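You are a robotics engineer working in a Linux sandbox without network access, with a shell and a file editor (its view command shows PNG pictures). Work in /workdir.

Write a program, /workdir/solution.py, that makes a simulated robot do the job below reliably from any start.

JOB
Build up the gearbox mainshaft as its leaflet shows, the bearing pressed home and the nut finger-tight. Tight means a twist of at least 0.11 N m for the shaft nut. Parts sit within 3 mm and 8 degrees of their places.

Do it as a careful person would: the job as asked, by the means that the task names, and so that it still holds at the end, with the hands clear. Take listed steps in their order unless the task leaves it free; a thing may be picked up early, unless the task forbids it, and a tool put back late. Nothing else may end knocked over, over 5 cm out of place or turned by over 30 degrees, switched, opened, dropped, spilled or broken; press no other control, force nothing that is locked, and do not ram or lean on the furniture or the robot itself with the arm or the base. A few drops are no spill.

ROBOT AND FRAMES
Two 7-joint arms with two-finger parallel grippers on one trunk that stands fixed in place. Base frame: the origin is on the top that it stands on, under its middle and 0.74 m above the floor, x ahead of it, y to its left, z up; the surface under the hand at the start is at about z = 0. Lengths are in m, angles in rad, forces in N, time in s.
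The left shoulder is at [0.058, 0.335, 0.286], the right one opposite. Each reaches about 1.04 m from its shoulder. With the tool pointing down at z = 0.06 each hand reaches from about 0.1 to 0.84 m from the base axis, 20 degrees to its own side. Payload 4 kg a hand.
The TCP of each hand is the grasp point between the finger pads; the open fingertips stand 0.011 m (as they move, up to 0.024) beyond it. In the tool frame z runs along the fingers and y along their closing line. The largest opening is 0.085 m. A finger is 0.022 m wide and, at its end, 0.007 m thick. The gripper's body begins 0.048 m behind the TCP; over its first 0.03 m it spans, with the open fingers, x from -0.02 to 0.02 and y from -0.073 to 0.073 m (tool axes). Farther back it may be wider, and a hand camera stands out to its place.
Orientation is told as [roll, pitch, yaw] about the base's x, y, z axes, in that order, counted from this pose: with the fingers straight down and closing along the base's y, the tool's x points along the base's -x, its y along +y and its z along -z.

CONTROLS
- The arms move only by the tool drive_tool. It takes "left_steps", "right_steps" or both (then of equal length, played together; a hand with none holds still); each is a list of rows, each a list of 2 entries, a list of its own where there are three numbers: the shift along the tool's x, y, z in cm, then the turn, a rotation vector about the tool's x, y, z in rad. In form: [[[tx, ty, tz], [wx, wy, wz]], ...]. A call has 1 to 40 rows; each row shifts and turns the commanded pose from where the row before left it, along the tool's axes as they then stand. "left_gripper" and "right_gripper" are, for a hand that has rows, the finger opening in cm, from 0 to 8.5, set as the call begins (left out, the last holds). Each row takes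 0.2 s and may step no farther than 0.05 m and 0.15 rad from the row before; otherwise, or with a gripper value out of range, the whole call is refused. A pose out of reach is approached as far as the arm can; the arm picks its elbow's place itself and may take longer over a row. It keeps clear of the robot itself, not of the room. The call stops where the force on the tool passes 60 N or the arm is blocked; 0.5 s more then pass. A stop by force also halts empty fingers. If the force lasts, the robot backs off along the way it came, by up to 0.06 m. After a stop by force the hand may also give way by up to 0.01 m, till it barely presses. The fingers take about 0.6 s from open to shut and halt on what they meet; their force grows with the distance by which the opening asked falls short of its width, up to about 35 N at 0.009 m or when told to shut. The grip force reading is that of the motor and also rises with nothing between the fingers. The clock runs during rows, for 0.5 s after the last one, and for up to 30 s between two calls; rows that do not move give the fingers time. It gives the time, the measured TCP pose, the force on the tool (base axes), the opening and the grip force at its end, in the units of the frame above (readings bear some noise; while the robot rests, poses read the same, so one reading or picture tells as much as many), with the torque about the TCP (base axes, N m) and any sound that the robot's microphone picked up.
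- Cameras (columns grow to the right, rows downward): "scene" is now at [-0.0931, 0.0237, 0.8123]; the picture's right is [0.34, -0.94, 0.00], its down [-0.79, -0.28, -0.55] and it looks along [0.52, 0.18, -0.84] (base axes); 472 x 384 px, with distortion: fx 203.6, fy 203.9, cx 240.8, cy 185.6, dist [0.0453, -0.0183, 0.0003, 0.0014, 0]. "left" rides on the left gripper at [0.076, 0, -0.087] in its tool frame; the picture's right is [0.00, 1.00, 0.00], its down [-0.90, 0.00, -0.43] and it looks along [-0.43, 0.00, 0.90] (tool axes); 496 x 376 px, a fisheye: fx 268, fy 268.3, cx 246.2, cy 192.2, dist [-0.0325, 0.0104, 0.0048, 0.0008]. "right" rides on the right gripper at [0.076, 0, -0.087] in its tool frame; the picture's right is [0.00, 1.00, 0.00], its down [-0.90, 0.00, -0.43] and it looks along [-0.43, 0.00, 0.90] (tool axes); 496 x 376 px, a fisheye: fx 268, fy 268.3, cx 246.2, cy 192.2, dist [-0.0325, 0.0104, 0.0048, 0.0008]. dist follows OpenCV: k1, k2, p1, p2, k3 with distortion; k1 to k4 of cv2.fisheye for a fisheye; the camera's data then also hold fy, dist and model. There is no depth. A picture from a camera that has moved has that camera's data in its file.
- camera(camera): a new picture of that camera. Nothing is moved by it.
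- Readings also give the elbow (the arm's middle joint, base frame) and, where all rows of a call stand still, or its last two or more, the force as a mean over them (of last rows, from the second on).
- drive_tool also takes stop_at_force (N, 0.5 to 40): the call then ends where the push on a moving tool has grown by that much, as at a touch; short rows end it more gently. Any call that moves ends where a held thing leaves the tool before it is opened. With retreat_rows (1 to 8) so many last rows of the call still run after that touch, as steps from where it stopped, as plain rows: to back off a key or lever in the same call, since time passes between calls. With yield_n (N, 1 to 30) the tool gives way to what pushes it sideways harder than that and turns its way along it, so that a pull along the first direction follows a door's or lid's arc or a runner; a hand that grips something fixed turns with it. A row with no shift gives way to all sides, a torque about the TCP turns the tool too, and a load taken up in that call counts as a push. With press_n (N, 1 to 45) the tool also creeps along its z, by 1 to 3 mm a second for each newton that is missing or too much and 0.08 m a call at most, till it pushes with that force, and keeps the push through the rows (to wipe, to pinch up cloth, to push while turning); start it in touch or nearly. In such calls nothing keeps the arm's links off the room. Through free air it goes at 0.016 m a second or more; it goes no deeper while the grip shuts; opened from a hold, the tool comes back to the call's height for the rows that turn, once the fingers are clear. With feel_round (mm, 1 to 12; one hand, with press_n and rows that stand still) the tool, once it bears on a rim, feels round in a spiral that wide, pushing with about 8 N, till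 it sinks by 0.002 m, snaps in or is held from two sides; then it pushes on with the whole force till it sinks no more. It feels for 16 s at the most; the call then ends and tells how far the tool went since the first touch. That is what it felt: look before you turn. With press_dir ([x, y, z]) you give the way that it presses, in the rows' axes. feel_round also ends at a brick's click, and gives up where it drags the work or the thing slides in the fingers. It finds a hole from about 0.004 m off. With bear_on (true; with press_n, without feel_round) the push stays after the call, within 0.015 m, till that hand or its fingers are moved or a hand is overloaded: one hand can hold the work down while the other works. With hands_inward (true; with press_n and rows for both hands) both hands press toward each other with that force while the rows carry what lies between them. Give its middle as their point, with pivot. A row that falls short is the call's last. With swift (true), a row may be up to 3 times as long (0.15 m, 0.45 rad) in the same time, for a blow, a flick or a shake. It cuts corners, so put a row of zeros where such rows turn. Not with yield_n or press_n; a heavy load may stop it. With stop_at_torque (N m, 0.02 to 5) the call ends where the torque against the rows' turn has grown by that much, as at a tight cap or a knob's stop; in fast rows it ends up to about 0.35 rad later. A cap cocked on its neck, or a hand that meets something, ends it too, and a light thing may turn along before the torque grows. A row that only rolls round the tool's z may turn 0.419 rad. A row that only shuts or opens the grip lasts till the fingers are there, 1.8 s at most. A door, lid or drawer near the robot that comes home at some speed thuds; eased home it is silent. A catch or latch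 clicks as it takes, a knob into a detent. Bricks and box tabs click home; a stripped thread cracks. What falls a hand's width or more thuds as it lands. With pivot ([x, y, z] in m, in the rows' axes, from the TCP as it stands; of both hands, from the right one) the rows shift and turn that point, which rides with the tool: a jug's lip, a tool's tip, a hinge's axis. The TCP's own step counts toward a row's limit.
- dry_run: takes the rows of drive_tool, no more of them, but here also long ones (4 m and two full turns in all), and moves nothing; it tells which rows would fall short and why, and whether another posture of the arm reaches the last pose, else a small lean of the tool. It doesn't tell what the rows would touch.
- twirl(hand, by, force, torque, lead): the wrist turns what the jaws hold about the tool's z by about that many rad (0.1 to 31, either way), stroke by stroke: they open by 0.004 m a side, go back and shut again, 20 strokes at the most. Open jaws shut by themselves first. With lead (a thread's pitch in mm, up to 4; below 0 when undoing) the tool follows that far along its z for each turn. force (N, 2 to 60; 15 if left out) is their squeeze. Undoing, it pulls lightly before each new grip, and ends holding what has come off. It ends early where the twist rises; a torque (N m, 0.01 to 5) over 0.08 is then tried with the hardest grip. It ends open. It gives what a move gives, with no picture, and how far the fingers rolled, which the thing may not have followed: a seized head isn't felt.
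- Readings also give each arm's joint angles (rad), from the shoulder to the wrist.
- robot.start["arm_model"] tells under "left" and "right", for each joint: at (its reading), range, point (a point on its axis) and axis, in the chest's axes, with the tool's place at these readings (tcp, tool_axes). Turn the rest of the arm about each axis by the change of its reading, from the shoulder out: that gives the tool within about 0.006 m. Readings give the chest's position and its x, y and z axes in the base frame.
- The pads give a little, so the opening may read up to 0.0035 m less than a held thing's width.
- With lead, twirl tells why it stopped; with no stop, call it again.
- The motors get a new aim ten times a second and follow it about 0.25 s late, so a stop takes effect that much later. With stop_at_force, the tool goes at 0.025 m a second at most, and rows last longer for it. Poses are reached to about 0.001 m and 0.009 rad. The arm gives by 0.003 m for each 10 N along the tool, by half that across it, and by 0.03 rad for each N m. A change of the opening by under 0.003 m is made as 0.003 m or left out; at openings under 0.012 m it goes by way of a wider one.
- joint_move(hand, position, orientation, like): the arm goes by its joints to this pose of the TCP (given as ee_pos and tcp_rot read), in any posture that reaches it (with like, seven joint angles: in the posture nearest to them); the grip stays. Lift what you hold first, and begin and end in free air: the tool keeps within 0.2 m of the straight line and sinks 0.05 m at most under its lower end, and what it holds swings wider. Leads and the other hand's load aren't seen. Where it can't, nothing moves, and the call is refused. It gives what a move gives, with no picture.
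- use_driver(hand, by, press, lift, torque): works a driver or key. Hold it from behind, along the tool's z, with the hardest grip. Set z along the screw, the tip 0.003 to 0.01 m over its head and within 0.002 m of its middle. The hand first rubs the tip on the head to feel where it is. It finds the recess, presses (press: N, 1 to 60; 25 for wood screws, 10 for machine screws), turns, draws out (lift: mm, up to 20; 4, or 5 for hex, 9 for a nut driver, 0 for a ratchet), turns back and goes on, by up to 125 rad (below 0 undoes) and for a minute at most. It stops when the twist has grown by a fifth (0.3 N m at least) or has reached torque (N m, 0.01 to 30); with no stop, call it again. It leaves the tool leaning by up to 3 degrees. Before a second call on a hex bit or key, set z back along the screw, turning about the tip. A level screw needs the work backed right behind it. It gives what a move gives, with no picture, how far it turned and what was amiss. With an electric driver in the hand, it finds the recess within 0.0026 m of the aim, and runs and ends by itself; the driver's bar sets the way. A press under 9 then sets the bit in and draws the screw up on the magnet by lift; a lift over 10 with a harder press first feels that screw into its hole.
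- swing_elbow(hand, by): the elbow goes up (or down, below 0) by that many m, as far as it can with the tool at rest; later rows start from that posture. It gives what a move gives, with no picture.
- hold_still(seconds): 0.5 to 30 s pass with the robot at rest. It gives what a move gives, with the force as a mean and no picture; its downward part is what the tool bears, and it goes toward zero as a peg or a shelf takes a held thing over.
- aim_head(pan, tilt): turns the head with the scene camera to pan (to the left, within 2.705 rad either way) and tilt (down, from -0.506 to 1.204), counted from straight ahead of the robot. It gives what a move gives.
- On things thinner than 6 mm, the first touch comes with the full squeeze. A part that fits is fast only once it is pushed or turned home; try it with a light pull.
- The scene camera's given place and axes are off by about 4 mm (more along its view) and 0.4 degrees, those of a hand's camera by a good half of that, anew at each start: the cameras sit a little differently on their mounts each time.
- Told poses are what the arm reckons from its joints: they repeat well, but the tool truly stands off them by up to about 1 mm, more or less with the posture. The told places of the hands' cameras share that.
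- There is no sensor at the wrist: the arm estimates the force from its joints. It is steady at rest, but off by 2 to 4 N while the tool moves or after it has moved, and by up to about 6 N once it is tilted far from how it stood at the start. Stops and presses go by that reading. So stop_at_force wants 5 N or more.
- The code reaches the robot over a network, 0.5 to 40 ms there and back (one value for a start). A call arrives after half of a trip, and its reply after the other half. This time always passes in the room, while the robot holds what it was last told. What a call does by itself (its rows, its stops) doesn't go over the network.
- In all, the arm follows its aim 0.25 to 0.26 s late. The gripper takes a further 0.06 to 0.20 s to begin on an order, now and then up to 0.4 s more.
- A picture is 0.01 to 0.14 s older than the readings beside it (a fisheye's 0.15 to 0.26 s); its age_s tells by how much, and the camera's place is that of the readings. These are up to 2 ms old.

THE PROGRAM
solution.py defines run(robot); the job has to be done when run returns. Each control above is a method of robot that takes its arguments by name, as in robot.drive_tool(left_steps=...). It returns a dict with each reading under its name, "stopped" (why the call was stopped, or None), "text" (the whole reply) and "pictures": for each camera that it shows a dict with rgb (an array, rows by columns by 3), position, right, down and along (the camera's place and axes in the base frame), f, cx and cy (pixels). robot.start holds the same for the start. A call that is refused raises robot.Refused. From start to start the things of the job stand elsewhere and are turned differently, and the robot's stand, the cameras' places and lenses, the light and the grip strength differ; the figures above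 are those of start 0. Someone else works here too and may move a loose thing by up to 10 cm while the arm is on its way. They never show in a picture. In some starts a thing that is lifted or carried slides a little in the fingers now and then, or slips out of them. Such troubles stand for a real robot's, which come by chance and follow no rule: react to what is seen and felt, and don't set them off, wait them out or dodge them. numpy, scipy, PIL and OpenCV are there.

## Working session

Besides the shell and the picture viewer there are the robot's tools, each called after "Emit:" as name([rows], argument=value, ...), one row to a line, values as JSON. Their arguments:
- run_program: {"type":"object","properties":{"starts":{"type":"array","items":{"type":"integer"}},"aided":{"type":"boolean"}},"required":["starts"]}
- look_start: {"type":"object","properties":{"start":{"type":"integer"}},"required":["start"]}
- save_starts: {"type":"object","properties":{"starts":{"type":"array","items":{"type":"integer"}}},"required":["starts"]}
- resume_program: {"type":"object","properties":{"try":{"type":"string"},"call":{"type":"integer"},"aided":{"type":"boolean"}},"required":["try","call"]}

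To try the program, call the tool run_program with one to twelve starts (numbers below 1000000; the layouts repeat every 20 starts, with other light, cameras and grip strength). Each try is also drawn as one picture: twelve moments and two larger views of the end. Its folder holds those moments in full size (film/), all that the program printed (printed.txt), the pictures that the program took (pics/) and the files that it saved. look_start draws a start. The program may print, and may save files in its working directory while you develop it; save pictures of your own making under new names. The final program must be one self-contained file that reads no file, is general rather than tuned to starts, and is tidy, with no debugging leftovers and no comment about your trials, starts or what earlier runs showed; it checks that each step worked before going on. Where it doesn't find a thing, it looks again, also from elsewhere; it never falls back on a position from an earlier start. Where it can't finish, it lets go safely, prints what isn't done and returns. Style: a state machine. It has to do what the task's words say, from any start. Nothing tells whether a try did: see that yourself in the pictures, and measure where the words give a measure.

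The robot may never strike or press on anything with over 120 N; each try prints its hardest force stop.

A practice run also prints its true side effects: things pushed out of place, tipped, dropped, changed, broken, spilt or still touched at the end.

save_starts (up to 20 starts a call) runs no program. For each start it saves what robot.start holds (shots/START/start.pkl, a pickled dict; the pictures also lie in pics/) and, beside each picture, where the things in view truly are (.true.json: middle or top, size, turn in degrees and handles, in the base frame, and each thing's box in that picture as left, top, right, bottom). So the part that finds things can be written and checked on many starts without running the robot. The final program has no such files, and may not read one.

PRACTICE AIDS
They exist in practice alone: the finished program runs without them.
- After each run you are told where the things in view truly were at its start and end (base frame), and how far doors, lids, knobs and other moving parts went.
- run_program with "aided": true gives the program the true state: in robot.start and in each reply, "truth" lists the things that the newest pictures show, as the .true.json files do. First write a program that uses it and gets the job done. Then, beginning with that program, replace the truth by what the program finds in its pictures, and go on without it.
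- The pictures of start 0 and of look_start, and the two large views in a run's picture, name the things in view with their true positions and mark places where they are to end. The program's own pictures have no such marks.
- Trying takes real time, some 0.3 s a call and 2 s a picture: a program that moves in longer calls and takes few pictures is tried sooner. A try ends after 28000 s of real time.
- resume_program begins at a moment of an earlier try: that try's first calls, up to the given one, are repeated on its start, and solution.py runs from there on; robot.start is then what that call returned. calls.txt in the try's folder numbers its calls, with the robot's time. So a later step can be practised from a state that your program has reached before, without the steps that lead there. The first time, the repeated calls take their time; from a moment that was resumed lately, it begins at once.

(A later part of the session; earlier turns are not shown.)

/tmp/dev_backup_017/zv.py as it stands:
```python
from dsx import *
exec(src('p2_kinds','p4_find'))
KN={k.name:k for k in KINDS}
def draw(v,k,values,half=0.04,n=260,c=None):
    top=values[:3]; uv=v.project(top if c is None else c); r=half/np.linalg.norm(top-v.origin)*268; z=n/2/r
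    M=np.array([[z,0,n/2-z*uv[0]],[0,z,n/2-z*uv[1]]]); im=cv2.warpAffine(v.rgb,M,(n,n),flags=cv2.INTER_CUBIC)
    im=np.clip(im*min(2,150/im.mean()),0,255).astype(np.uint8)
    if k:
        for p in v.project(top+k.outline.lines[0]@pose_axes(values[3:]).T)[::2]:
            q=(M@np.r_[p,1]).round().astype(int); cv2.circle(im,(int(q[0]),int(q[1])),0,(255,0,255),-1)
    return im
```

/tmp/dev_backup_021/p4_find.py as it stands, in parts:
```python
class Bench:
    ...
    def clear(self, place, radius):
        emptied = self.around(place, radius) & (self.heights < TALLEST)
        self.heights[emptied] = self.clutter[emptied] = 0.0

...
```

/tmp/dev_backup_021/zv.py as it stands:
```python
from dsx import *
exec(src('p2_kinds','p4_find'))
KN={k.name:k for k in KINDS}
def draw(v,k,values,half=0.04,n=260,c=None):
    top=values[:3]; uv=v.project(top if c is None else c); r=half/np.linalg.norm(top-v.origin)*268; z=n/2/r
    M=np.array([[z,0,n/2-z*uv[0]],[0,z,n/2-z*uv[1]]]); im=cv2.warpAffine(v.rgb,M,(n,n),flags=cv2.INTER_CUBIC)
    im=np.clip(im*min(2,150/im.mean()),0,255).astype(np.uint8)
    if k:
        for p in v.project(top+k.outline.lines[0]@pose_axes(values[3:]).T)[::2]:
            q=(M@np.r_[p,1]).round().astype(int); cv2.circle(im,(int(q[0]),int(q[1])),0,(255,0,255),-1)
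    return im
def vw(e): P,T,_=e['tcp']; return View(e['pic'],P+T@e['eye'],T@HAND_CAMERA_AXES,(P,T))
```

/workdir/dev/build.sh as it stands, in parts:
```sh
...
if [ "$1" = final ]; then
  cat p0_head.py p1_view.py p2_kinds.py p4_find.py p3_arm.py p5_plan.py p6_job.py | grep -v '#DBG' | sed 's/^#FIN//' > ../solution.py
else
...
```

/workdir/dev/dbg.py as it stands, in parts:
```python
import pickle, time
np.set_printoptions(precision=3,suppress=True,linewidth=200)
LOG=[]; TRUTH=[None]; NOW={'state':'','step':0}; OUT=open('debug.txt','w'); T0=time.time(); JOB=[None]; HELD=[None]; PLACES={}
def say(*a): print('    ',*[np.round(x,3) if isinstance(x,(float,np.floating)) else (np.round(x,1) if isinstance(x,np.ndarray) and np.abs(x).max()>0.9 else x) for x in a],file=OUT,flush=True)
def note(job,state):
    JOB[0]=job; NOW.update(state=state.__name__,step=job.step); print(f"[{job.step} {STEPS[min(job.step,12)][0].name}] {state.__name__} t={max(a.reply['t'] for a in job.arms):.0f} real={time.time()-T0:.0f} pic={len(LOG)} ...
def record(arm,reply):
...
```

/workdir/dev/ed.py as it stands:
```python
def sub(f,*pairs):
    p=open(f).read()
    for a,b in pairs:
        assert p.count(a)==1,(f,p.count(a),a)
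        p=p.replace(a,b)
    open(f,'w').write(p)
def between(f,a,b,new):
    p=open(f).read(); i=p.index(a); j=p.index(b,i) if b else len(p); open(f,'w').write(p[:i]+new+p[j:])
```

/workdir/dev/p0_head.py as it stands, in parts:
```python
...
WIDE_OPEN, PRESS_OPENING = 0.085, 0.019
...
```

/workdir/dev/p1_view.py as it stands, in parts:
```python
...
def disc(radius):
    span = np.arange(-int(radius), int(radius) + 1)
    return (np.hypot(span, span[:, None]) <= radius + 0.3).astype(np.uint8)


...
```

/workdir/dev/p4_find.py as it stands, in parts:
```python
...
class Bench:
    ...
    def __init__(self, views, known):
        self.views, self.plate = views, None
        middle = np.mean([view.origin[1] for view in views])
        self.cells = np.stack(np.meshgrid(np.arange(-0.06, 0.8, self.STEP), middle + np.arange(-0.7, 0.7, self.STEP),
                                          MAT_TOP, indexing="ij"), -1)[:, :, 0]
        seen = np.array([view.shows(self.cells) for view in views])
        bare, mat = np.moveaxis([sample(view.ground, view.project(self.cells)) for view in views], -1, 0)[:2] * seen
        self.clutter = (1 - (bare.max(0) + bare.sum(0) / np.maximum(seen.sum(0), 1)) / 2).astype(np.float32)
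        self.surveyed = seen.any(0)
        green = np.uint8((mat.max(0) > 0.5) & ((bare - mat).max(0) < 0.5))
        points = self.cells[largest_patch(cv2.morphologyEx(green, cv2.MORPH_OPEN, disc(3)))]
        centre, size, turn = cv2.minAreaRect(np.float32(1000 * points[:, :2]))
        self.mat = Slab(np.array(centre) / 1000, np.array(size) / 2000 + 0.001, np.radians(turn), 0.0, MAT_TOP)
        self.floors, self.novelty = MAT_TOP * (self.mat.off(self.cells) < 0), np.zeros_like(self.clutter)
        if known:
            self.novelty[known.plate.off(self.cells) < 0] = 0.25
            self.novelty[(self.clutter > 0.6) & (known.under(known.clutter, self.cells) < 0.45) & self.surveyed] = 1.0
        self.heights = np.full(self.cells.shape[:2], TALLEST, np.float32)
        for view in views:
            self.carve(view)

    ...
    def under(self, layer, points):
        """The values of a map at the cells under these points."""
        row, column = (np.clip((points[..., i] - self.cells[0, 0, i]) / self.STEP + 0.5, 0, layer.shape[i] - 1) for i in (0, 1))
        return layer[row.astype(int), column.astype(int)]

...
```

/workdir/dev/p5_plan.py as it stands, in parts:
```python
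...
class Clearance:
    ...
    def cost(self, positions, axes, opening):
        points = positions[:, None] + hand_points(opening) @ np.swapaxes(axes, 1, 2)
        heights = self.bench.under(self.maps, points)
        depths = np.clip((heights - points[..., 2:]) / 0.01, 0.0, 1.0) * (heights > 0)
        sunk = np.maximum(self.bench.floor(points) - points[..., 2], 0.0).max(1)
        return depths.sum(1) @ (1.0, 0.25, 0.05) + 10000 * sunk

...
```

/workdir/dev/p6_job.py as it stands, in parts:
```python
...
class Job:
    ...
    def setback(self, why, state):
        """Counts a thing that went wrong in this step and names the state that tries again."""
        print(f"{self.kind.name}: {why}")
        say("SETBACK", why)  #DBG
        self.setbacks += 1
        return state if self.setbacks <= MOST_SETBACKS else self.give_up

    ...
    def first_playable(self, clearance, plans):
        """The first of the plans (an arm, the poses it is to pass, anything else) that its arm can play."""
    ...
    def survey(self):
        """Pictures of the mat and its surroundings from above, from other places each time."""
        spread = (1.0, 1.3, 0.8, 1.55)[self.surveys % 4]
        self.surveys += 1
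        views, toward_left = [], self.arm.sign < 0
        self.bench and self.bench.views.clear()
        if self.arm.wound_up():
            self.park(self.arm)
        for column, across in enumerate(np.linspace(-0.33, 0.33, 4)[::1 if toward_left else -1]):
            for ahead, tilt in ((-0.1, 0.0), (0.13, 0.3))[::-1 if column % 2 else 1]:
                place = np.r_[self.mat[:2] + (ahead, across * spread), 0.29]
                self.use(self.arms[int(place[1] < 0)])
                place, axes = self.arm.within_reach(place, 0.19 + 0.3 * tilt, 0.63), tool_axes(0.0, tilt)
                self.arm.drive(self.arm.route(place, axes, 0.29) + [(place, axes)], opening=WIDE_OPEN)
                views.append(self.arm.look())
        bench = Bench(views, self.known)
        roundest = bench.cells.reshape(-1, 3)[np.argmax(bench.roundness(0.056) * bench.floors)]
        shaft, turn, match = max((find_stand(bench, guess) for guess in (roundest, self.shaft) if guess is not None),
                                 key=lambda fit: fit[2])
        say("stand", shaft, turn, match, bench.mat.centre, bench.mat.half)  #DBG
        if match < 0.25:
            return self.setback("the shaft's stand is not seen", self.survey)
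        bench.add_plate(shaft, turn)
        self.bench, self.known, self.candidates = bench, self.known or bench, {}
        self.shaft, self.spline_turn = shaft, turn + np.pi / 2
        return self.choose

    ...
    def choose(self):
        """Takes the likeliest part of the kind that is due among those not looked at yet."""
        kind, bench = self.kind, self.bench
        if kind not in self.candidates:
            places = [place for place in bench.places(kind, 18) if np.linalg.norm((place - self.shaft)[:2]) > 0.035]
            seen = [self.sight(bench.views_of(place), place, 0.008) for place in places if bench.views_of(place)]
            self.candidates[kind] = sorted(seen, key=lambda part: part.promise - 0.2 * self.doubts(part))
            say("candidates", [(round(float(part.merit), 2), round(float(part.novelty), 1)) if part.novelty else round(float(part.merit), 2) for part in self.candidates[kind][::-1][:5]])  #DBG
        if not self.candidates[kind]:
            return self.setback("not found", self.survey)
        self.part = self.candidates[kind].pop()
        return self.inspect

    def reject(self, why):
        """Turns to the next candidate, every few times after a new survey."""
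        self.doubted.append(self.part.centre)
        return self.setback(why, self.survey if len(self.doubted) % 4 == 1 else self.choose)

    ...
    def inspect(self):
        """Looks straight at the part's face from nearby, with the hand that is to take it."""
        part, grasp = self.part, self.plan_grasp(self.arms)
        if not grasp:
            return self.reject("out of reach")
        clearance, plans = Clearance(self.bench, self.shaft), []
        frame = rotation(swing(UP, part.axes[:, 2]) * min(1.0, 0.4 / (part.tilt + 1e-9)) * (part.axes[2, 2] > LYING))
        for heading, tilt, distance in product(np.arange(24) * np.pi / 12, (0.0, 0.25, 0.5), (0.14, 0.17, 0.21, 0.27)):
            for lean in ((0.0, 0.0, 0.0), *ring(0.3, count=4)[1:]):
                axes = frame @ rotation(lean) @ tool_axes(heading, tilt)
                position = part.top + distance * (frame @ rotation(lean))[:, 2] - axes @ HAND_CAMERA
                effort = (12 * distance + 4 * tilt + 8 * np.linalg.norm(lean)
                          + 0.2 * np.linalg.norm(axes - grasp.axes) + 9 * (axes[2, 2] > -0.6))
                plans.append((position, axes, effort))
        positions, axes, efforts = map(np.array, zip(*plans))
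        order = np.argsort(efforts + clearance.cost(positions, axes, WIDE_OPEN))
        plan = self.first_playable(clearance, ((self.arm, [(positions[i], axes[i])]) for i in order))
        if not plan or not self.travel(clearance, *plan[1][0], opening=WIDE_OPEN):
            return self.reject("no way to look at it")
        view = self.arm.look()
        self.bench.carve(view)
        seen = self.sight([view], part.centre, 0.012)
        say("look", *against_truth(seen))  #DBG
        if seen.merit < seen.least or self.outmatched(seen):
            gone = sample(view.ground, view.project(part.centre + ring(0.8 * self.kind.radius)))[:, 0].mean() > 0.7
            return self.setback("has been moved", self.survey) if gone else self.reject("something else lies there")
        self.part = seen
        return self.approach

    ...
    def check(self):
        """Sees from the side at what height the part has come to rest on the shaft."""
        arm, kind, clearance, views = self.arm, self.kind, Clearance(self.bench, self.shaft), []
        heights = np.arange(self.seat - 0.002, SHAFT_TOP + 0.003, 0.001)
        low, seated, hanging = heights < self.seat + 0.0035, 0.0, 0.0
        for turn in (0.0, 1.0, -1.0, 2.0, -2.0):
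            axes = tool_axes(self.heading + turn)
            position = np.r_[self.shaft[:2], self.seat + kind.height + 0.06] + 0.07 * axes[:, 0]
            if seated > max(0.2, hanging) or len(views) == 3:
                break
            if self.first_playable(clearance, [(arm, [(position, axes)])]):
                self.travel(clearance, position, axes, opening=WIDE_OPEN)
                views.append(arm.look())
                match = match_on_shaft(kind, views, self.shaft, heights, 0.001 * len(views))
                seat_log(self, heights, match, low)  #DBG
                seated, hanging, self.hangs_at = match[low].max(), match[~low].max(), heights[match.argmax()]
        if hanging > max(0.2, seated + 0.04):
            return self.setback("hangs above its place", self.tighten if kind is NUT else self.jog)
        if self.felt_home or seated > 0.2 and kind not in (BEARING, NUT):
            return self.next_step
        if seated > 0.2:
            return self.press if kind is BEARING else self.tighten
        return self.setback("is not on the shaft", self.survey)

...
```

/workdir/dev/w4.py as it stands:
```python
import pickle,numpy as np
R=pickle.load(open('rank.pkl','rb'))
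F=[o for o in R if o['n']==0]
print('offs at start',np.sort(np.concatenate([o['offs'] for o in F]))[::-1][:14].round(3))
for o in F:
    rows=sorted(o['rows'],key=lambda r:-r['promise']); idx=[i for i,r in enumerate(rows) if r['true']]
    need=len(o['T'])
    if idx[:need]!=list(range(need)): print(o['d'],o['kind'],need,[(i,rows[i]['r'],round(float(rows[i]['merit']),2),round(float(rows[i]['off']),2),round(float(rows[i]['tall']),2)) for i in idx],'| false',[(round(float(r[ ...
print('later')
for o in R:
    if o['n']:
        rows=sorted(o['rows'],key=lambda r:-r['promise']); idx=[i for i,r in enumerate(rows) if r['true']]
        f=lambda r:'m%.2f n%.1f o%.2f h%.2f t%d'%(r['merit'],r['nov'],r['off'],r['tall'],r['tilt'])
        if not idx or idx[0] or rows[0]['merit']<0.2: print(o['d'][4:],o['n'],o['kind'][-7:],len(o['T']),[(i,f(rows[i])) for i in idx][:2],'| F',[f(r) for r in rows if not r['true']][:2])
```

```bash
cd /workdir/dev; export OMP_NUM_THREADS=1 OPENBLAS_NUM_THREADS=1; python3 w3.py; python3 w4.py
```

```text
149 [0, 1, 2, 3, 4, 5, 6, 7, 8, 9, 10, 11, 12, 13, 14, 15, 16, 17, 18, 19] 504.7396194934845
offs at start [0.136 0.132 0.096 0.081 0.077 0.074 0.06  0.049 0.049 0.048 0.039 0.039
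 0.038 0.037]
022_start101 double sliding gear 1 [(1, 1, 0.04, 0.02, 0.05)] | false [(0.04, -0.04, 0.05), (-0.03, 0.1, 0.07)]
022_start101 shaft nut 1 [(1, 7, 0.24, 0.14, 0.0)] | false [(0.26, 0.12, 0.03), (0.21, 0.12, 0.03)]
022_start115 double sliding gear 1 [(1, 4, 0.05, 0.02, 0.05)] | false [(0.14, -0.02, 0.05), (-0.05, 0.1, 0.07)]
022_start117 bronze bush 2 [(0, 2, 0.45, -0.01, 0.05), (3, 7, 0.23, -0.02, 0.07)] | false [(0.4, -0.03, 0.03), (0.24, 0.01, 0.03)]
022_start118 bronze bush 2 [(0, 1, 0.51, -0.08, 0.05), (2, 0, 0.46, -0.05, 0.05)] | false [(0.49, 0.13, 0.02), (0.26, -0.06, 0.03)]
022_start118 double sliding gear 1 [(1, 1, 0.05, 0.02, 0.05)] | false [(0.07, -0.02, 0.05), (-0.08, 0.1, 0.07)]
019_start80 seal sleeve 1 [(1, 6, 0.2, 0.0, 0.03)] | false [(0.32, -0.06, 0.03), (0.13, 0.12, 0.03)]
019_start89 double sliding gear 1 [(1, 5, 0.06, -0.03, 0.07)] | false [(0.12, -0.11, 0.05), (-0.04, 0.1, 0.07)]
018_start65 bronze bush 2 [(1, 0, 0.48, -0.05, 0.05), (2, 1, 0.45, -0.02, 0.05)] | false [(0.49, 0.1, 0.02), (0.29, -0.04, 0.03)]
018_start67 bronze bush 2 [(0, 3, 0.48, 0.04, 0.03), (2, 6, 0.19, 0.02, 0.03)] | false [(0.31, 0.06, 0.0), (0.16, -0.06, 0.03)]
018_start68 double sliding gear 1 [(1, 0, 0.13, -0.06, 0.05)] | false [(0.14, -0.11, 0.05), (-0.05, 0.09, 0.07)]
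later
start131 2  collar 1 [(1, 'm0.47 n0.0 o-0.03 h0.05 t0')] | F ['m0.16 n1.0 o0.12 h0.03 t24', 'm0.13 n1.0 o0.17 h0.03 t22']
start82 1 ng gear 1 [(0, 'm0.16 n1.0 o-0.08 h0.05 t0')] | F ['m0.08 n1.0 o-0.11 h0.05 t0', 'm-0.10 n1.0 o0.02 h0.02 t104']
start83 3 ng gear 1 [(0, 'm0.19 n1.0 o-0.09 h0.07 t0')] | F ['m-0.18 n0.5 o-0.12 h0.09 t103', 'm0.02 n0.0 o0.02 h0.03 t0']
start96 1 ze bush 1 [(1, 'm0.47 n0.0 o-0.06 h0.05 t0')] | F ['m0.13 n1.0 o0.06 h0.07 t0', 'm-0.14 n1.0 o0.11 h0.27 t0']
start96 2 ze bush 1 [(1, 'm0.48 n0.0 o-0.06 h0.05 t0')] | F ['m0.32 n0.7 o0.10 h0.00 t26', 'm-0.03 n1.0 o0.14 h0.27 t90']
start80 1 ck gear 1 [(0, 'm0.17 n1.0 o-0.13 h0.09 t30')] | F ['m-0.25 n1.0 o-0.07 h0.27 t0', 'm-0.26 n1.0 o-0.07 h0.27 t14']
start82 1 ng gear 1 [(1, 'm0.04 n1.0 o-0.05 h0.07 t104')] | F ['m0.06 n1.0 o-0.09 h0.27 t103', 'm0.02 n1.0 o-0.13 h0.02 t108']
start83 1 ed gear 1 [(0, 'm-0.10 n1.0 o-0.07 h0.05 t48')] | F ['m-0.14 n0.5 o-0.09 h0.07 t64', 'm-0.17 n0.5 o-0.10 h0.07 t59']
start89 1 ck gear 1 [(0, 'm-0.06 n1.0 o-0.12 h0.09 t27')] | F ['m-0.08 n0.8 o-0.08 h0.05 t54', 'm-0.17 n0.5 o-0.12 h0.09 t60']
start94 1 ze bush 2 [(1, 'm0.44 n0.0 o-0.11 h0.05 t0'), (2, 'm0.19 n0.5 o-0.13 h0.09 t0')] | F ['m0.08 n1.0 o-0.06 h0.00 t89', 'm0.31 n0.0 o0.02 h0.02 t0']
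start96 1 ck gear 1 [(0, 'm0.14 n1.0 o-0.12 h0.09 t31')] | F ['m-0.24 n1.0 o-0.08 h0.05 t46', 'm0.05 n0.0 o-0.06 h0.05 t0']
start96 1  sleeve 1 [(0, 'm0.13 n1.0 o-0.08 h0.03 t89')] | F ['m0.06 n1.0 o-0.08 h0.05 t52', 'm-0.12 n1.0 o-0.13 h0.05 t52']
```

```bash
cd /workdir/dev; export OMP_NUM_THREADS=1 OPENBLAS_NUM_THREADS=1; cat > e1.py <<'EOF'
from ed import *
sub('p4_find.py',('''            self.novelty[(self.clutter > 0.6) & (known.under(known.clutter, self.cells) < 0.45) & self.surveyed] = 1.0
''','''            was_bare = known.under(cv2.dilate(known.clutter, disc(2)), self.cells) < 0.45
            self.novelty[(self.clutter > 0.6) & was_bare & self.surveyed] = 1.0
'''))
sub('p6_job.py',('''        self.bench and self.bench.views.clear()
''','''        if self.bench:
            self.bench.views.clear()
'''),
('len(self.doubted) % 4 == 1','len(self.doubted) % 3 == 2'),
('(0.14, 0.17, 0.21, 0.27)):','(0.14, 0.17, 0.21, 0.27, 0.36)):'),
('effort = (12 * distance + 4','effort = (40 * distance ** 2 + 4'),
('''        order = np.argsort(efforts + clearance.cost(positions, axes, WIDE_OPEN))
        plan = self.first_playable(clearance, ((self.arm, [(positions[i], axes[i])]) for i in order))
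''','''        costs = clearance.cost(positions, axes, WIDE_OPEN)
        plan = self.first_playable(clearance, ((self.arm, [(positions[i], axes[i])], i)
                                               for i in np.argsort(efforts + costs) if costs[i] < 5))
        if plan: say("from", positions[plan[2]], "cost", costs[plan[2]], "effort", efforts[plan[2]])  #DBG
'''),
('''            return self.setback("has been moved", self.survey) if gone else self.reject("something else lies there")
''','''            return self.reject("has been moved" if gone else "something else lies there", gone)
'''),
('''    def reject(self, why):
        """Turns to the next candidate, every few times after a new survey."""''','''    def reject(self, why, outdated=False):
        """Turns to the next candidate; after a new survey if the last is outdated, and every few times."""'''),
('self.survey if len(self.doubted)','self.survey if outdated or len(self.doubted)'),
('if seated > max(0.2, hanging) or','if seated > max(0.08 if self.felt_home else 0.2, hanging) or'),
('''            say("candidates", [(round(float(part.merit), 2), round(float(part.novelty), 1)) if part.novelty else round(float(part.merit), 2) for part''','''            say("candidates", [(round(float(part.merit), 2), round(float(part.novelty), 1)) if part.novelty else round(float(part.promise), 2) for part'''))
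sub('dbg.py',('import pickle, time','import pickle, time, resource'),('pic={len(LOG)}"','pic={len(LOG)} mem={resource.getrusage(0).ru_maxrss>>10}"'))
EOF
python3 e1.py; ./build.sh; grep -n "self.bench.views\b\|views_of" p6_job.py
```

```text
1407 ../solution.py
108:            self.bench.views.clear()
144:            seen = [self.sight(bench.views_of(place), place, 0.008) for place in places if bench.views_of(place)]
```

Emit:
run_program(starts=[141,144,152,153,155,157,158], aided=true)

```text
start 141: the program ran to its end; ended at 920 s after 550 calls; force stops 0; side effects: none; picture: runs/024_start141/film.png
truly, at the start (base frame, m): thrust collar middle [0.36, 0.485, 0.022], turned -90.0 degrees; bronze bush middle [0.149, 0.363, 0.02], turned 39.0 degrees; large golden gear middle [0.25, 0.41, 0.019], turned -118.0 degrees; thrust collar middle [0.36, 0.423, 0.022], turned -90.0 degrees; double sliding gear middle [0.094, 0.43, 0.02], turned -2.0 degrees; thrust collar middle [0.308, 0.122, 0.015], turned -119.0 degrees; bronze bush middle [0.126, 0.183, 0.02], turned 77.0 degrees; black gear middle [0.159, 0.073, 0.019], turned 131.0 degrees; small splined gear middle [0.279, 0.057, 0.019], turned 155.0 degrees; thrust collar middle [0.36, 0.015, 0.022], turned -90.0 degrees; seal sleeve middle [0.336, 0.34, 0.017], turned 161.0 degrees; ball bearing middle [0.145, 0.292, 0.018], turned -167.0 degrees; shaft nut middle [0.533, 0.027, 0.006], turned -117.0 degrees; burnt armature middle [0.34, -0.104, 0.06], turned -90.0 degrees; spark plug middle [0.387, 0.592, 0.048], turned -90.0 degrees; new armature middle [0.34, -0.176, 0.06], turned -90.0 degrees
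truly, at the end (base frame, m): thrust collar middle [0.265, 0.25, 0.082], turned -60.0 degrees; large golden gear middle [0.264, 0.25, 0.071], turned 167.0 degrees; double sliding gear middle [0.265, 0.25, 0.102], turned -31.0 degrees; black gear middle [0.265, 0.251, 0.132], turned -163.0 degrees; small splined gear middle [0.265, 0.25, 0.147], turned 149.0 degrees; thrust collar middle [0.265, 0.25, 0.157], turned -90.0 degrees; seal sleeve middle [0.265, 0.25, 0.178], turned 162.0 degrees; ball bearing middle [0.265, 0.25, 0.167], turned 104.0 degrees; shaft nut middle [0.265, 0.25, 0.188], turned -60.0 degrees; starter motor leaflet middle [0.559, -0.335, 0.133], turned -90.0 degrees; new armature middle [0.34, -0.176, 0.06], turned -90.0 degrees; starter case middle [0.255, -0.335, 0.071], turned -90.0 degrees; blue inlet camshaft middle [0.352, 1.035, 0.034], turned -90.0 degrees; cylinder head leaflet middle [0.559, 0.83, 0.133], turned -90.0 degrees; cam carrier middle [0.255, 0.69, 0.009], turned -90.0 degrees; burnt armature middle [0.34, -0.104, 0.06], turned -90.0 degrees
double sliding gear: something else lies there
The mainshaft is built up.

start 144: the program ran to its end; ended at 1068 s after 647 calls; force stops 0; side effects: none; picture: runs/024_start144/film.png
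truly, at the start (base frame, m): thrust collar middle [0.264, 0.404, 0.015], turned -126.0 degrees; bronze bush middle [0.418, 0.401, 0.008], turned 45.0 degrees; large golden gear middle [0.187, 0.505, 0.019], turned 165.0 degrees; thrust collar middle [0.263, 0.469, 0.015], turned -80.0 degrees; double sliding gear middle [0.381, 0.329, 0.029], turned -134.0 degrees; thrust collar middle [0.36, 0.127, 0.022], turned -90.0 degrees; bronze bush middle [0.2, 0.412, 0.02], turned 32.0 degrees; black gear middle [0.283, 0.156, 0.019], turned -10.0 degrees; small splined gear middle [0.175, 0.102, 0.019], turned 3.0 degrees; thrust collar middle [0.36, 0.065, 0.022], turned -90.0 degrees; seal sleeve middle [0.345, 0.216, 0.017], turned 52.0 degrees; ball bearing middle [0.107, 0.417, 0.014], turned 163.0 degrees; shaft nut middle [0.191, 0.199, 0.018], turned -162.0 degrees; burnt armature middle [0.34, -0.054, 0.06], turned -90.0 degrees; new armature middle [0.34, -0.126, 0.06], turned -90.0 degrees; spark plug middle [0.387, 0.642, 0.048], turned -90.0 degrees
truly, at the end (base frame, m): thrust collar middle [0.267, 0.303, 0.082], turned -131.0 degrees; large golden gear middle [0.267, 0.303, 0.071], turned 174.0 degrees; double sliding gear middle [0.268, 0.303, 0.102], turned -30.0 degrees; black gear middle [0.269, 0.303, 0.132], turned -86.0 degrees; small splined gear middle [0.268, 0.303, 0.147], turned 31.0 degrees; thrust collar middle [0.268, 0.303, 0.157], turned -149.0 degrees; seal sleeve middle [0.268, 0.303, 0.178], turned 111.0 degrees; ball bearing middle [0.268, 0.303, 0.167], turned 14.0 degrees; shaft nut middle [0.268, 0.303, 0.188], turned 60.0 degrees; starter motor leaflet middle [0.559, -0.285, 0.133], turned -90.0 degrees; new armature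 middle [0.34, -0.126, 0.06], turned -90.0 degrees; starter case middle [0.255, -0.285, 0.071], turned -90.0 degrees; cam carrier middle [0.255, 0.74, 0.009], turned -90.0 degrees; burnt armature middle [0.34, -0.054, 0.06], turned -90.0 degrees; cam carrier middle [0.255, 0.688, 0.009], turned -90.0 degrees; cylinder head leaflet middle [0.558, 0.88, 0.133], turned -90.0 degrees
thrust collar: the grip is not as wide as the part
thrust collar: slipped out of the fingers
The mainshaft is built up.

start 152: the program ran to its end; ended at 1043 s after 629 calls; force stops 0; side effects: none; picture: runs/024_start152/film.png
truly, at the start (base frame, m): thrust collar middle [0.346, 0.478, 0.015], turned -69.0 degrees; bronze bush middle [0.404, 0.159, 0.02], turned 8.0 degrees; large golden gear middle [0.51, 0.232, 0.015], turned 141.0 degrees; thrust collar middle [0.46, 0.423, 0.022], turned -90.0 degrees; double sliding gear middle [0.276, 0.395, 0.029], turned 119.0 degrees; thrust collar middle [0.46, 0.077, 0.022], turned -90.0 degrees; bronze bush middle [0.201, 0.242, 0.013], turned 35.0 degrees; black gear middle [0.53, -0.017, 0.007], turned 170.0 degrees; small splined gear middle [0.265, 0.293, 0.019], turned 46.0 degrees; thrust collar middle [0.423, 0.015, 0.015], turned -91.0 degrees; seal sleeve middle [0.455, 0.14, 0.017], turned 54.0 degrees; ball bearing middle [0.377, 0.365, 0.018], turned 18.0 degrees; shaft nut middle [0.26, 0.205, 0.018], turned 59.0 degrees; spark plug middle [0.487, 0.592, 0.048], turned -90.0 degrees; dowel pin middle [0.487, 0.63, 0.021], turned -90.0 degrees; burnt armature middle [0.44, -0.104, 0.06], turned -90.0 degrees
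truly, at the end (base frame, m): large golden gear middle [0.363, 0.251, 0.071], turned -144.0 degrees; double sliding gear middle [0.363, 0.252, 0.102], turned 146.0 degrees; thrust collar middle [0.363, 0.252, 0.082], turned -94.0 degrees; black gear middle [0.364, 0.251, 0.132], turned 134.0 degrees; small splined gear middle [0.363, 0.251, 0.147], turned -33.0 degrees; thrust collar middle [0.363, 0.252, 0.157], turned -167.0 degrees; seal sleeve middle [0.363, 0.251, 0.178], turned 130.0 degrees; ball bearing middle [0.363, 0.251, 0.167], turned 15.0 degrees; shaft nut middle [0.363, 0.251, 0.188], turned -1.0 degrees; starter case middle [0.355, -0.335, 0.071], turned -90.0 degrees; new armature middle [0.44, -0.176, 0.06], turned -90.0 degrees; starter motor leaflet middle [0.659, -0.335, 0.133], turned -90.0 degrees; burnt armature middle [0.44, -0.104, 0.06], turned -90.0 degrees; cam carrier middle [0.355, 0.69, 0.009], turned -90.0 degrees; brush plate middle [0.295, -0.205, 0.006], turned -90.0 degrees; blue inlet camshaft middle [0.452, 1.035, 0.034], turned -90.0 degrees
small splined gear: slipped out of the fingers
small splined gear: slipped out of the fingers
The mainshaft is built up.

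start 153: the program ran to its end; ended at 970 s after 638 calls; force stops 3, the hardest at 73 N; side effects: none; picture: runs/024_start153/film.png
truly, at the start (base frame, m): thrust collar middle [0.343, 0.455, 0.015], turned -86.0 degrees; bronze bush middle [0.205, 0.265, 0.02], turned -150.0 degrees; large golden gear middle [0.344, 0.358, 0.019], turned 108.0 degrees; thrust collar middle [0.41, 0.423, 0.022], turned -90.0 degrees; double sliding gear middle [0.436, 0.197, 0.029], turned 134.0 degrees; thrust collar middle [0.355, 0.015, 0.015], turned -82.0 degrees; bronze bush middle [0.258, 0.395, 0.02], turned 20.0 degrees; black gear middle [0.476, -0.028, 0.007], turned 49.0 degrees; small splined gear middle [0.244, 0.052, 0.019], turned 98.0 degrees; thrust collar middle [0.312, 0.075, 0.015], turned -82.0 degrees; seal sleeve middle [0.209, 0.176, 0.017], turned -69.0 degrees; ball bearing middle [0.149, 0.126, 0.012], turned 111.0 degrees; shaft nut middle [0.279, 0.128, 0.018], turned 6.0 degrees; spark plug middle [0.437, 0.592, 0.048], turned -90.0 degrees; burnt armature middle [0.39, -0.104, 0.06], turned -90.0 degrees; carrier nut middle [0.36, 0.58, 0.006], turned -90.0 degrees
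truly, at the end (base frame, m): thrust collar middle [0.315, 0.25, 0.082], turned -83.0 degrees; large golden gear middle [0.315, 0.25, 0.071], turned 107.0 degrees; double sliding gear middle [0.315, 0.25, 0.102], turned -29.0 degrees; thrust collar middle [0.315, 0.25, 0.157], turned -111.0 degrees; black gear middle [0.316, 0.25, 0.132], turned -1.0 degrees; small splined gear middle [0.315, 0.25, 0.147], turned 90.0 degrees; seal sleeve middle [0.315, 0.25, 0.178], turned 157.0 degrees; ball bearing middle [0.315, 0.25, 0.167], turned -90.0 degrees; shaft nut middle [0.315, 0.25, 0.188], turned -60.0 degrees; starter case middle [0.305, -0.335, 0.071], turned -90.0 degrees; starter motor leaflet middle [0.609, -0.335, 0.133], turned -90.0 degrees; new armature middle [0.39, -0.176, 0.06], turned -90.0 degrees; cam carrier middle [0.305, 0.69, 0.009], turned -90.0 degrees; burnt armature middle [0.39, -0.104, 0.06], turned -90.0 degrees; blue inlet camshaft middle [0.402, 1.035, 0.034], turned -90.0 degrees; cam carrier middle [0.305, 0.638, 0.009], turned -90.0 degrees
bronze bush: no way to look at it
bronze bush: has been moved
bronze bush: has been moved
The mainshaft is built up.

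start 155: the program ran to its end; ended at 1058 s after 679 calls; force stops 0; side effects: none; picture: runs/024_start155/film.png
truly, at the start (base frame, m): thrust collar middle [0.356, 0.608, 0.015], turned -94.0 degrees; bronze bush middle [0.149, 0.604, 0.008], turned -135.0 degrees; large golden gear middle [0.196, 0.708, 0.007], turned 23.0 degrees; thrust collar middle [0.371, 0.553, 0.015], turned -56.0 degrees; double sliding gear middle [0.146, 0.454, 0.022], turned 71.0 degrees; thrust collar middle [0.359, 0.251, 0.015], turned -99.0 degrees; bronze bush middle [0.35, 0.307, 0.02], turned -120.0 degrees; black gear middle [0.421, 0.417, 0.019], turned -31.0 degrees; small splined gear middle [0.465, 0.135, 0.007], turned 26.0 degrees; thrust collar middle [0.356, 0.187, 0.015], turned -84.0 degrees; seal sleeve middle [0.479, 0.238, 0.005], turned 95.0 degrees; ball bearing middle [0.295, 0.571, 0.018], turned 81.0 degrees; shaft nut middle [0.266, 0.313, 0.018], turned 44.0 degrees; burnt armature middle [0.39, 0.046, 0.06], turned -90.0 degrees; new armature middle [0.39, -0.026, 0.06], turned -90.0 degrees; armature stand middle [0.39, 0.01, 0.015], turned -90.0 degrees
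truly, at the end (base frame, m): large golden gear middle [0.314, 0.4, 0.071], turned -19.0 degrees; double sliding gear middle [0.315, 0.4, 0.102], turned 89.0 degrees; thrust collar middle [0.315, 0.4, 0.082], turned -106.0 degrees; black gear middle [0.315, 0.4, 0.132], turned -61.0 degrees; small splined gear middle [0.315, 0.4, 0.147], turned 30.0 degrees; seal sleeve middle [0.315, 0.4, 0.178], turned -55.0 degrees; ball bearing middle [0.315, 0.4, 0.167], turned 46.0 degrees; shaft nut middle [0.315, 0.4, 0.188], turned 60.0 degrees; new armature middle [0.39, -0.026, 0.06], turned -90.0 degrees; starter case middle [0.305, -0.185, 0.071], turned -90.0 degrees; cam carrier middle [0.305, 0.84, 0.009], turned -90.0 degrees; cam carrier middle [0.305, 0.788, 0.009], turned -90.0 degrees; burnt armature middle [0.39, 0.046, 0.06], turned -90.0 degrees; carrier nut middle [0.19, 0.78, 0.006], turned -90.0 degrees; starter motor leaflet middle [0.609, -0.185, 0.133], turned -90.0 degrees; carrier nut middle [0.214, 0.747, 0.006], turned -80.0 degrees
thrust collar: has slid in the fingers
thrust collar: has slid in the fingers
double sliding gear: something else lies there
double sliding gear: is not as it was seen
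thrust collar: has slid in the fingers
thrust collar: has slid in the fingers
thrust collar: has slid in the fingers
bronze bush: something else lies there
bronze bush: something else lies there
small splined gear: slipped out of the fingers
The mainshaft is built up.

start 157: the program ran to its end; ended at 943 s after 610 calls; force stops 0; side effects: none; picture: runs/024_start157/film.png
truly, at the start (base frame, m): thrust collar middle [0.41, 0.585, 0.022], turned -90.0 degrees; bronze bush middle [0.431, 0.341, 0.02], turned -29.0 degrees; large golden gear middle [0.296, 0.515, 0.019], turned -158.0 degrees; thrust collar middle [0.356, 0.439, 0.015], turned -91.0 degrees; double sliding gear middle [0.494, 0.622, 0.017], turned -56.0 degrees; thrust collar middle [0.41, 0.177, 0.022], turned -90.0 degrees; bronze bush middle [0.186, 0.354, 0.02], turned -60.0 degrees; black gear middle [0.148, 0.18, 0.014], turned -115.0 degrees; small splined gear middle [0.327, 0.144, 0.019], turned -88.0 degrees; thrust collar middle [0.41, 0.115, 0.022], turned -90.0 degrees; seal sleeve middle [0.453, 0.253, 0.011], turned 54.0 degrees; ball bearing middle [0.321, 0.206, 0.018], turned 25.0 degrees; shaft nut middle [0.412, 0.473, 0.018], turned 134.0 degrees; burnt armature middle [0.39, -0.004, 0.06], turned -90.0 degrees; new armature middle [0.39, -0.076, 0.06], turned -90.0 degrees; gearbox mainshaft middle [0.315, 0.35, 0.104], turned -90.0 degrees
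truly, at the end (base frame, m): large golden gear middle [0.316, 0.347, 0.071], turned -163.0 degrees; double sliding gear middle [0.316, 0.348, 0.102], turned -88.0 degrees; thrust collar middle [0.316, 0.348, 0.082], turned -104.0 degrees; black gear middle [0.317, 0.347, 0.132], turned -120.0 degrees; small splined gear middle [0.316, 0.348, 0.147], turned -89.0 degrees; thrust collar middle [0.317, 0.348, 0.157], turned -44.0 degrees; seal sleeve middle [0.316, 0.348, 0.178], turned -105.0 degrees; ball bearing middle [0.316, 0.348, 0.167], turned 18.0 degrees; shaft nut middle [0.316, 0.348, 0.188], turned 121.0 degrees; new armature middle [0.39, -0.076, 0.06], turned -90.0 degrees; starter case middle [0.305, -0.235, 0.071], turned -90.0 degrees; starter motor leaflet middle [0.609, -0.235, 0.133], turned -90.0 degrees; cam carrier middle [0.305, 0.79, 0.009], turned -90.0 degrees; burnt armature middle [0.39, -0.004, 0.06], turned -90.0 degrees; cam carrier middle [0.305, 0.738, 0.009], turned -90.0 degrees; carrier nut middle [0.19, 0.73, 0.006], turned -90.0 degrees
thrust collar: has slid in the fingers
thrust collar: has slid in the fingers
thrust collar: has slid in the fingers
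bronze bush: something else lies there
seal sleeve: a move was refused: it found no way there; nothing moved
The mainshaft is built up.

start 158: the program ran to its end; ended at 888 s after 524 calls; force stops 0; side effects: none; picture: runs/024_start158/film.png
truly, at the start (base frame, m): thrust collar middle [0.371, 0.222, 0.015], turned -75.0 degrees; bronze bush middle [0.415, 0.149, 0.02], turned -87.0 degrees; large golden gear middle [0.334, -0.137, 0.019], turned -49.0 degrees; thrust collar middle [0.35, 0.126, 0.015], turned -77.0 degrees; double sliding gear middle [0.191, -0.134, 0.02], turned -136.0 degrees; thrust collar middle [0.427, -0.107, 0.015], turned -119.0 degrees; bronze bush middle [0.262, -0.067, 0.02], turned 15.0 degrees; black gear middle [0.343, -0.252, 0.019], turned -172.0 degrees; small splined gear middle [0.278, 0.107, 0.019], turned 17.0 degrees; thrust collar middle [0.409, -0.194, 0.015], turned -82.0 degrees; seal sleeve middle [0.627, -0.192, 0.005], turned 5.0 degrees; ball bearing middle [0.354, 0.336, 0.014], turned -102.0 degrees; shaft nut middle [0.274, 0.032, 0.018], turned -89.0 degrees; gearbox mainshaft middle [0.365, 0.0, 0.104], turned -90.0 degrees; spark plug middle [0.487, 0.342, 0.048], turned -90.0 degrees; carrier nut middle [0.41, 0.33, 0.006], turned -90.0 degrees
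truly, at the end (base frame, m): large golden gear middle [0.365, 0.0, 0.071], turned -38.0 degrees; double sliding gear middle [0.365, 0.0, 0.102], turned -148.0 degrees; black gear middle [0.364, 0.0, 0.132], turned -103.0 degrees; small splined gear middle [0.365, 0.0, 0.147], turned 29.0 degrees; seal sleeve middle [0.365, 0.0, 0.178], turned 65.0 degrees; ball bearing middle [0.365, 0.0, 0.167], turned -20.0 degrees; shaft nut middle [0.365, 0.0, 0.188], turned -120.0 degrees; starter case middle [0.355, -0.585, 0.071], turned -90.0 degrees; new armature middle [0.44, -0.426, 0.06], turned -90.0 degrees; brush plate middle [0.295, -0.455, 0.006], turned -90.0 degrees; cam carrier middle [0.355, 0.44, 0.009], turned -90.0 degrees; blue inlet camshaft middle [0.452, 0.785, 0.034], turned -90.0 degrees; burnt armature middle [0.44, -0.354, 0.06], turned -90.0 degrees; end cover middle [0.295, -0.36, 0.014], turned -90.0 degrees; cam carrier middle [0.355, 0.388, 0.009], turned -90.0 degrees; carrier nut middle [0.24, 0.38, 0.006], turned -90.0 degrees
double sliding gear: something else lies there
double sliding gear: has been moved
bronze bush: something else lies there
The mainshaft is built up.
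```

```bash
cd /workdir/runs; for s in 141 144 152 153 155 157 158; do tail -1 024_start$s/debug.txt; done; grep -v SLID 024_start153/debug.txt | grep -B12 -A10 "passed its limit" | cut -c1-250 | head -70; grep -n "limit" 024_start153/calls.txt | head
```

```text
[13 shaft nut] finish t=913 real=801 pic=84 mem=327
[13 shaft nut] finish t=1062 real=934 pic=99 mem=407
[13 shaft nut] finish t=1038 real=855 pic=104 mem=417
[13 shaft nut] finish t=965 real=864 pic=99 mem=397
[13 shaft nut] finish t=1054 real=882 pic=121 mem=397
[13 shaft nut] finish t=938 real=848 pic=93 mem=345
[13 shaft nut] finish t=883 real=810 pic=88 mem=368
     tried 20
     from [0.314 0.408 0.064] cost 0.0 effort 2.282
     ! [0.336 0.446 0.133] stopped in row 22 (right hand): the arm was blocked (hand on the other arm); the commanded pose is now the measured one []
     SETBACK no way to look at it
[6 bronze bush] choose t=352 real=291 pic=42 mem=326
[6 bronze bush] inspect t=352 real=291 pic=42 mem=326
     tried 20
     grasp left [0.343 0.457 0.039] heading -1.31 tilt 0.4 lean 0.4 cost 4.4
     from [0.324 0.528 0.078] cost 0.0 effort 0.896
     look merit -0.79 [0.355 0.451 0.025] tilt 90 err [14.5 88.4  5.2] true tilt 0
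     SETBACK has been moved
[6 bronze bush] survey t=356 real=300 pic=43 mem=326
     ! [0.323 0.548 0.244] stopped in row 7 (right hand): the force on the tool passed its limit at 73 N (the readings are from after the stop) (hand on the other arm); the commanded pose []
     ! [0.448 0.443 0.303] stopped in row 10 (left hand): the force on the tool passed its limit at 65 N (the readings are from after the stop) (hand on the other arm); the commanded pose ['left hand out of reach, approached as far as the arm can: ro
     ! [0.422 0.47  0.309] stopped in row 5 (left hand): the arm was blocked (hand on the other arm); the commanded pose is now the measured one ['left hand out of reach, approached as far as the arm can: row 5 (row 5: the arm would meet the other ar
     ! [0.435 0.434 0.307] stopped in row 4 (left hand): the force on the tool passed its limit at 64 N (the readings are from after the stop) (hand on the other arm); the commanded pose  ['left hand out of reach, approached as far as the arm can: ro
     ! [0.484 0.295 0.303]  ['left hand out of reach, approached as far as the arm can: row 6 (row 6: the arm would meet the other arm; short by 0.035 m and 0.017 rad)']
     stand [0.318 0.247 0.196] 0.013 0.51 [0.304 0.251 0.   ] [0.271 0.139]
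[6 bronze bush] choose t=383 real=318 pic=51 mem=384
     candidates [(0.23, 1.0), (0.09, 1.0), (0.03, 1.0), (0.23, 0.5), (0.02, 1.0)]
[6 bronze bush] inspect t=383 real=321 pic=51 mem=384
     grasp left [ 0.409 -0.051  0.03 ] heading 1.05 tilt -0.6 lean 0.6 cost 13.9
     from [ 0.478 -0.063  0.2  ] cost 0.0 effort 3.413
     look merit -0.04 [ 0.402 -0.074  0.012] tilt 90 err [  87.3 -323.9  -58.9] true tilt 0
     SETBACK has been moved
[6 bronze bush] survey t=400 real=328 pic=52 mem=384
```

```bash
cd /workdir/runs; grep -h -B3 "has slid" 024_start15[57]/debug.txt | cut -c1-200; grep -B12 -A6 "refused" 024_start157/debug.txt | cut -c1-220
```

```text
[3 thrust collar] aim t=170 real=137 pic=25 mem=308
     tip [-0.729 -0.437 -0.002] 0.4
     hand 0.38 change [-5.7 -0.2 10.9] [-10.2   0. ] true-new [  5.1   0.6 -10.2] tilt 0
     SETBACK has slid in the fingers
--
[3 thrust collar] aim t=199 real=158 pic=29 mem=309
     tip [-1.9  0.6  0. ] 0.42
     hand 0.37 change [-5.5 -0.2 11.2] [-10.2   0. ] true-new [  5.    0.6 -10.1] tilt 0
     SETBACK has slid in the fingers
--
[5 thrust collar] aim t=363 real=288 pic=49 mem=318
     tip [-0.707  0.534 -0.002] 0.44
     hand 0.37 change [-5.1 -0.3 10.9] [-10.2   0. ] true-new [ 4.9  0.6 -9.4] tilt 0
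     SETBACK has slid in the fingers
--
[5 thrust collar] aim t=392 real=306 pic=53 mem=318
     tip [-1.2 -0.5 -0. ] 0.4
     hand 0.38 change [-6.5 -0.3 11.3] [-9.  0.] true-new [  5.1   0.7 -11.6] tilt 0
     SETBACK has slid in the fingers
--
[5 thrust collar] aim t=420 real=324 pic=57 mem=321
     tip [-0.81  -0.633  0.001] 0.38
     hand 0.4 change [-4.5 -0.3  8.6] [-11.2   0. ] true-new [ 4.   0.3 -8.6] tilt 1
     SETBACK has slid in the fingers
--
[0 thrust collar] aim t=60 real=51 pic=10 mem=286
     tip [-0.244 -0.305 -0.005] 0.42
     hand 0.46 change [-4.6  0.1  8.4] [-10.4   0. ] true-new [ 3.8  0.8 -9.2] tilt 1
     SETBACK has slid in the fingers
--
[0 thrust collar] aim t=89 real=77 pic=14 mem=308
     tip [-0.062  0.39  -0.001] 0.41
     hand 0.42 change [-5.5  0.2  9.5] [-9.6  0. ] true-new [  5.1  -0.1 -10.2] tilt 0
     SETBACK has slid in the fingers
--
[0 thrust collar] aim t=118 real=98 pic=18 mem=322
     tip [-0.256  0.307  0.002] 0.45
     hand 0.45 change [-6.4  0.2 10.6] [-9.2  0. ] true-new [  5.6  -0.  -10.8] tilt 0
     SETBACK has slid in the fingers
     grasp left [0.455 0.25  0.036] heading -2.68 tilt -0.6 lean 0.32 cost 5.5
     from [0.384 0.254 0.078] cost 0.1 effort 3.734
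     look merit 0.56 [0.453 0.253 0.012] tilt 48 err [0.  0.5 0.7] true tilt 44
[11 seal sleeve] approach t=644 real=541 pic=82 mem=338
     grasp left [0.457 0.245 0.035] heading -2.85 tilt -1.0 lean 0.44 cost 7.1
     hover merit 0.24 [0.453 0.253 0.012] tilt 47 err [0.1 0.3 0.7] true tilt 44
     grasp left [0.457 0.245 0.035] heading -2.82 tilt -1.0 lean 0.45 cost 7.1
[11 seal sleeve] take t=653 real=546 pic=83 mem=338
     closed 0.022 off [-0.116 -0.182 -0.511] hold [ 1.9  0.  20.7] -0.994
[11 seal sleeve] set_down t=662 real=550 pic=83 mem=338
     SLID [ 6.2  0.1 23.6 19.9] -> [ 6.5  0.2 23.8 53.7] at [0.253 0.863 0.381] gap 0.022
     unwind left [0.253 0.863 0.381] [1.642, -0.733, 2.389, 0.675, 0.497, 1.852, -0.178]
     SETBACK a move was refused: it found no way there; nothing moved
[11 seal sleeve] set_down t=670 real=555 pic=83 mem=345
     set down [0.26  0.555 0.012]
     SLID [ 6.5  0.2 23.8 53.7] -> [  6.3   0.6  23.9 -54.6] at [0.253 0.57  0.073] gap 0.022
[11 seal sleeve] inspect t=681 real=561 pic=83 mem=345
     grasp left [0.26  0.555 0.037] heading 2.09 tilt 0.0 lean 0.0 cost 1.8
     from [0.298 0.489 0.075] cost 0.0 effort 0.784
```

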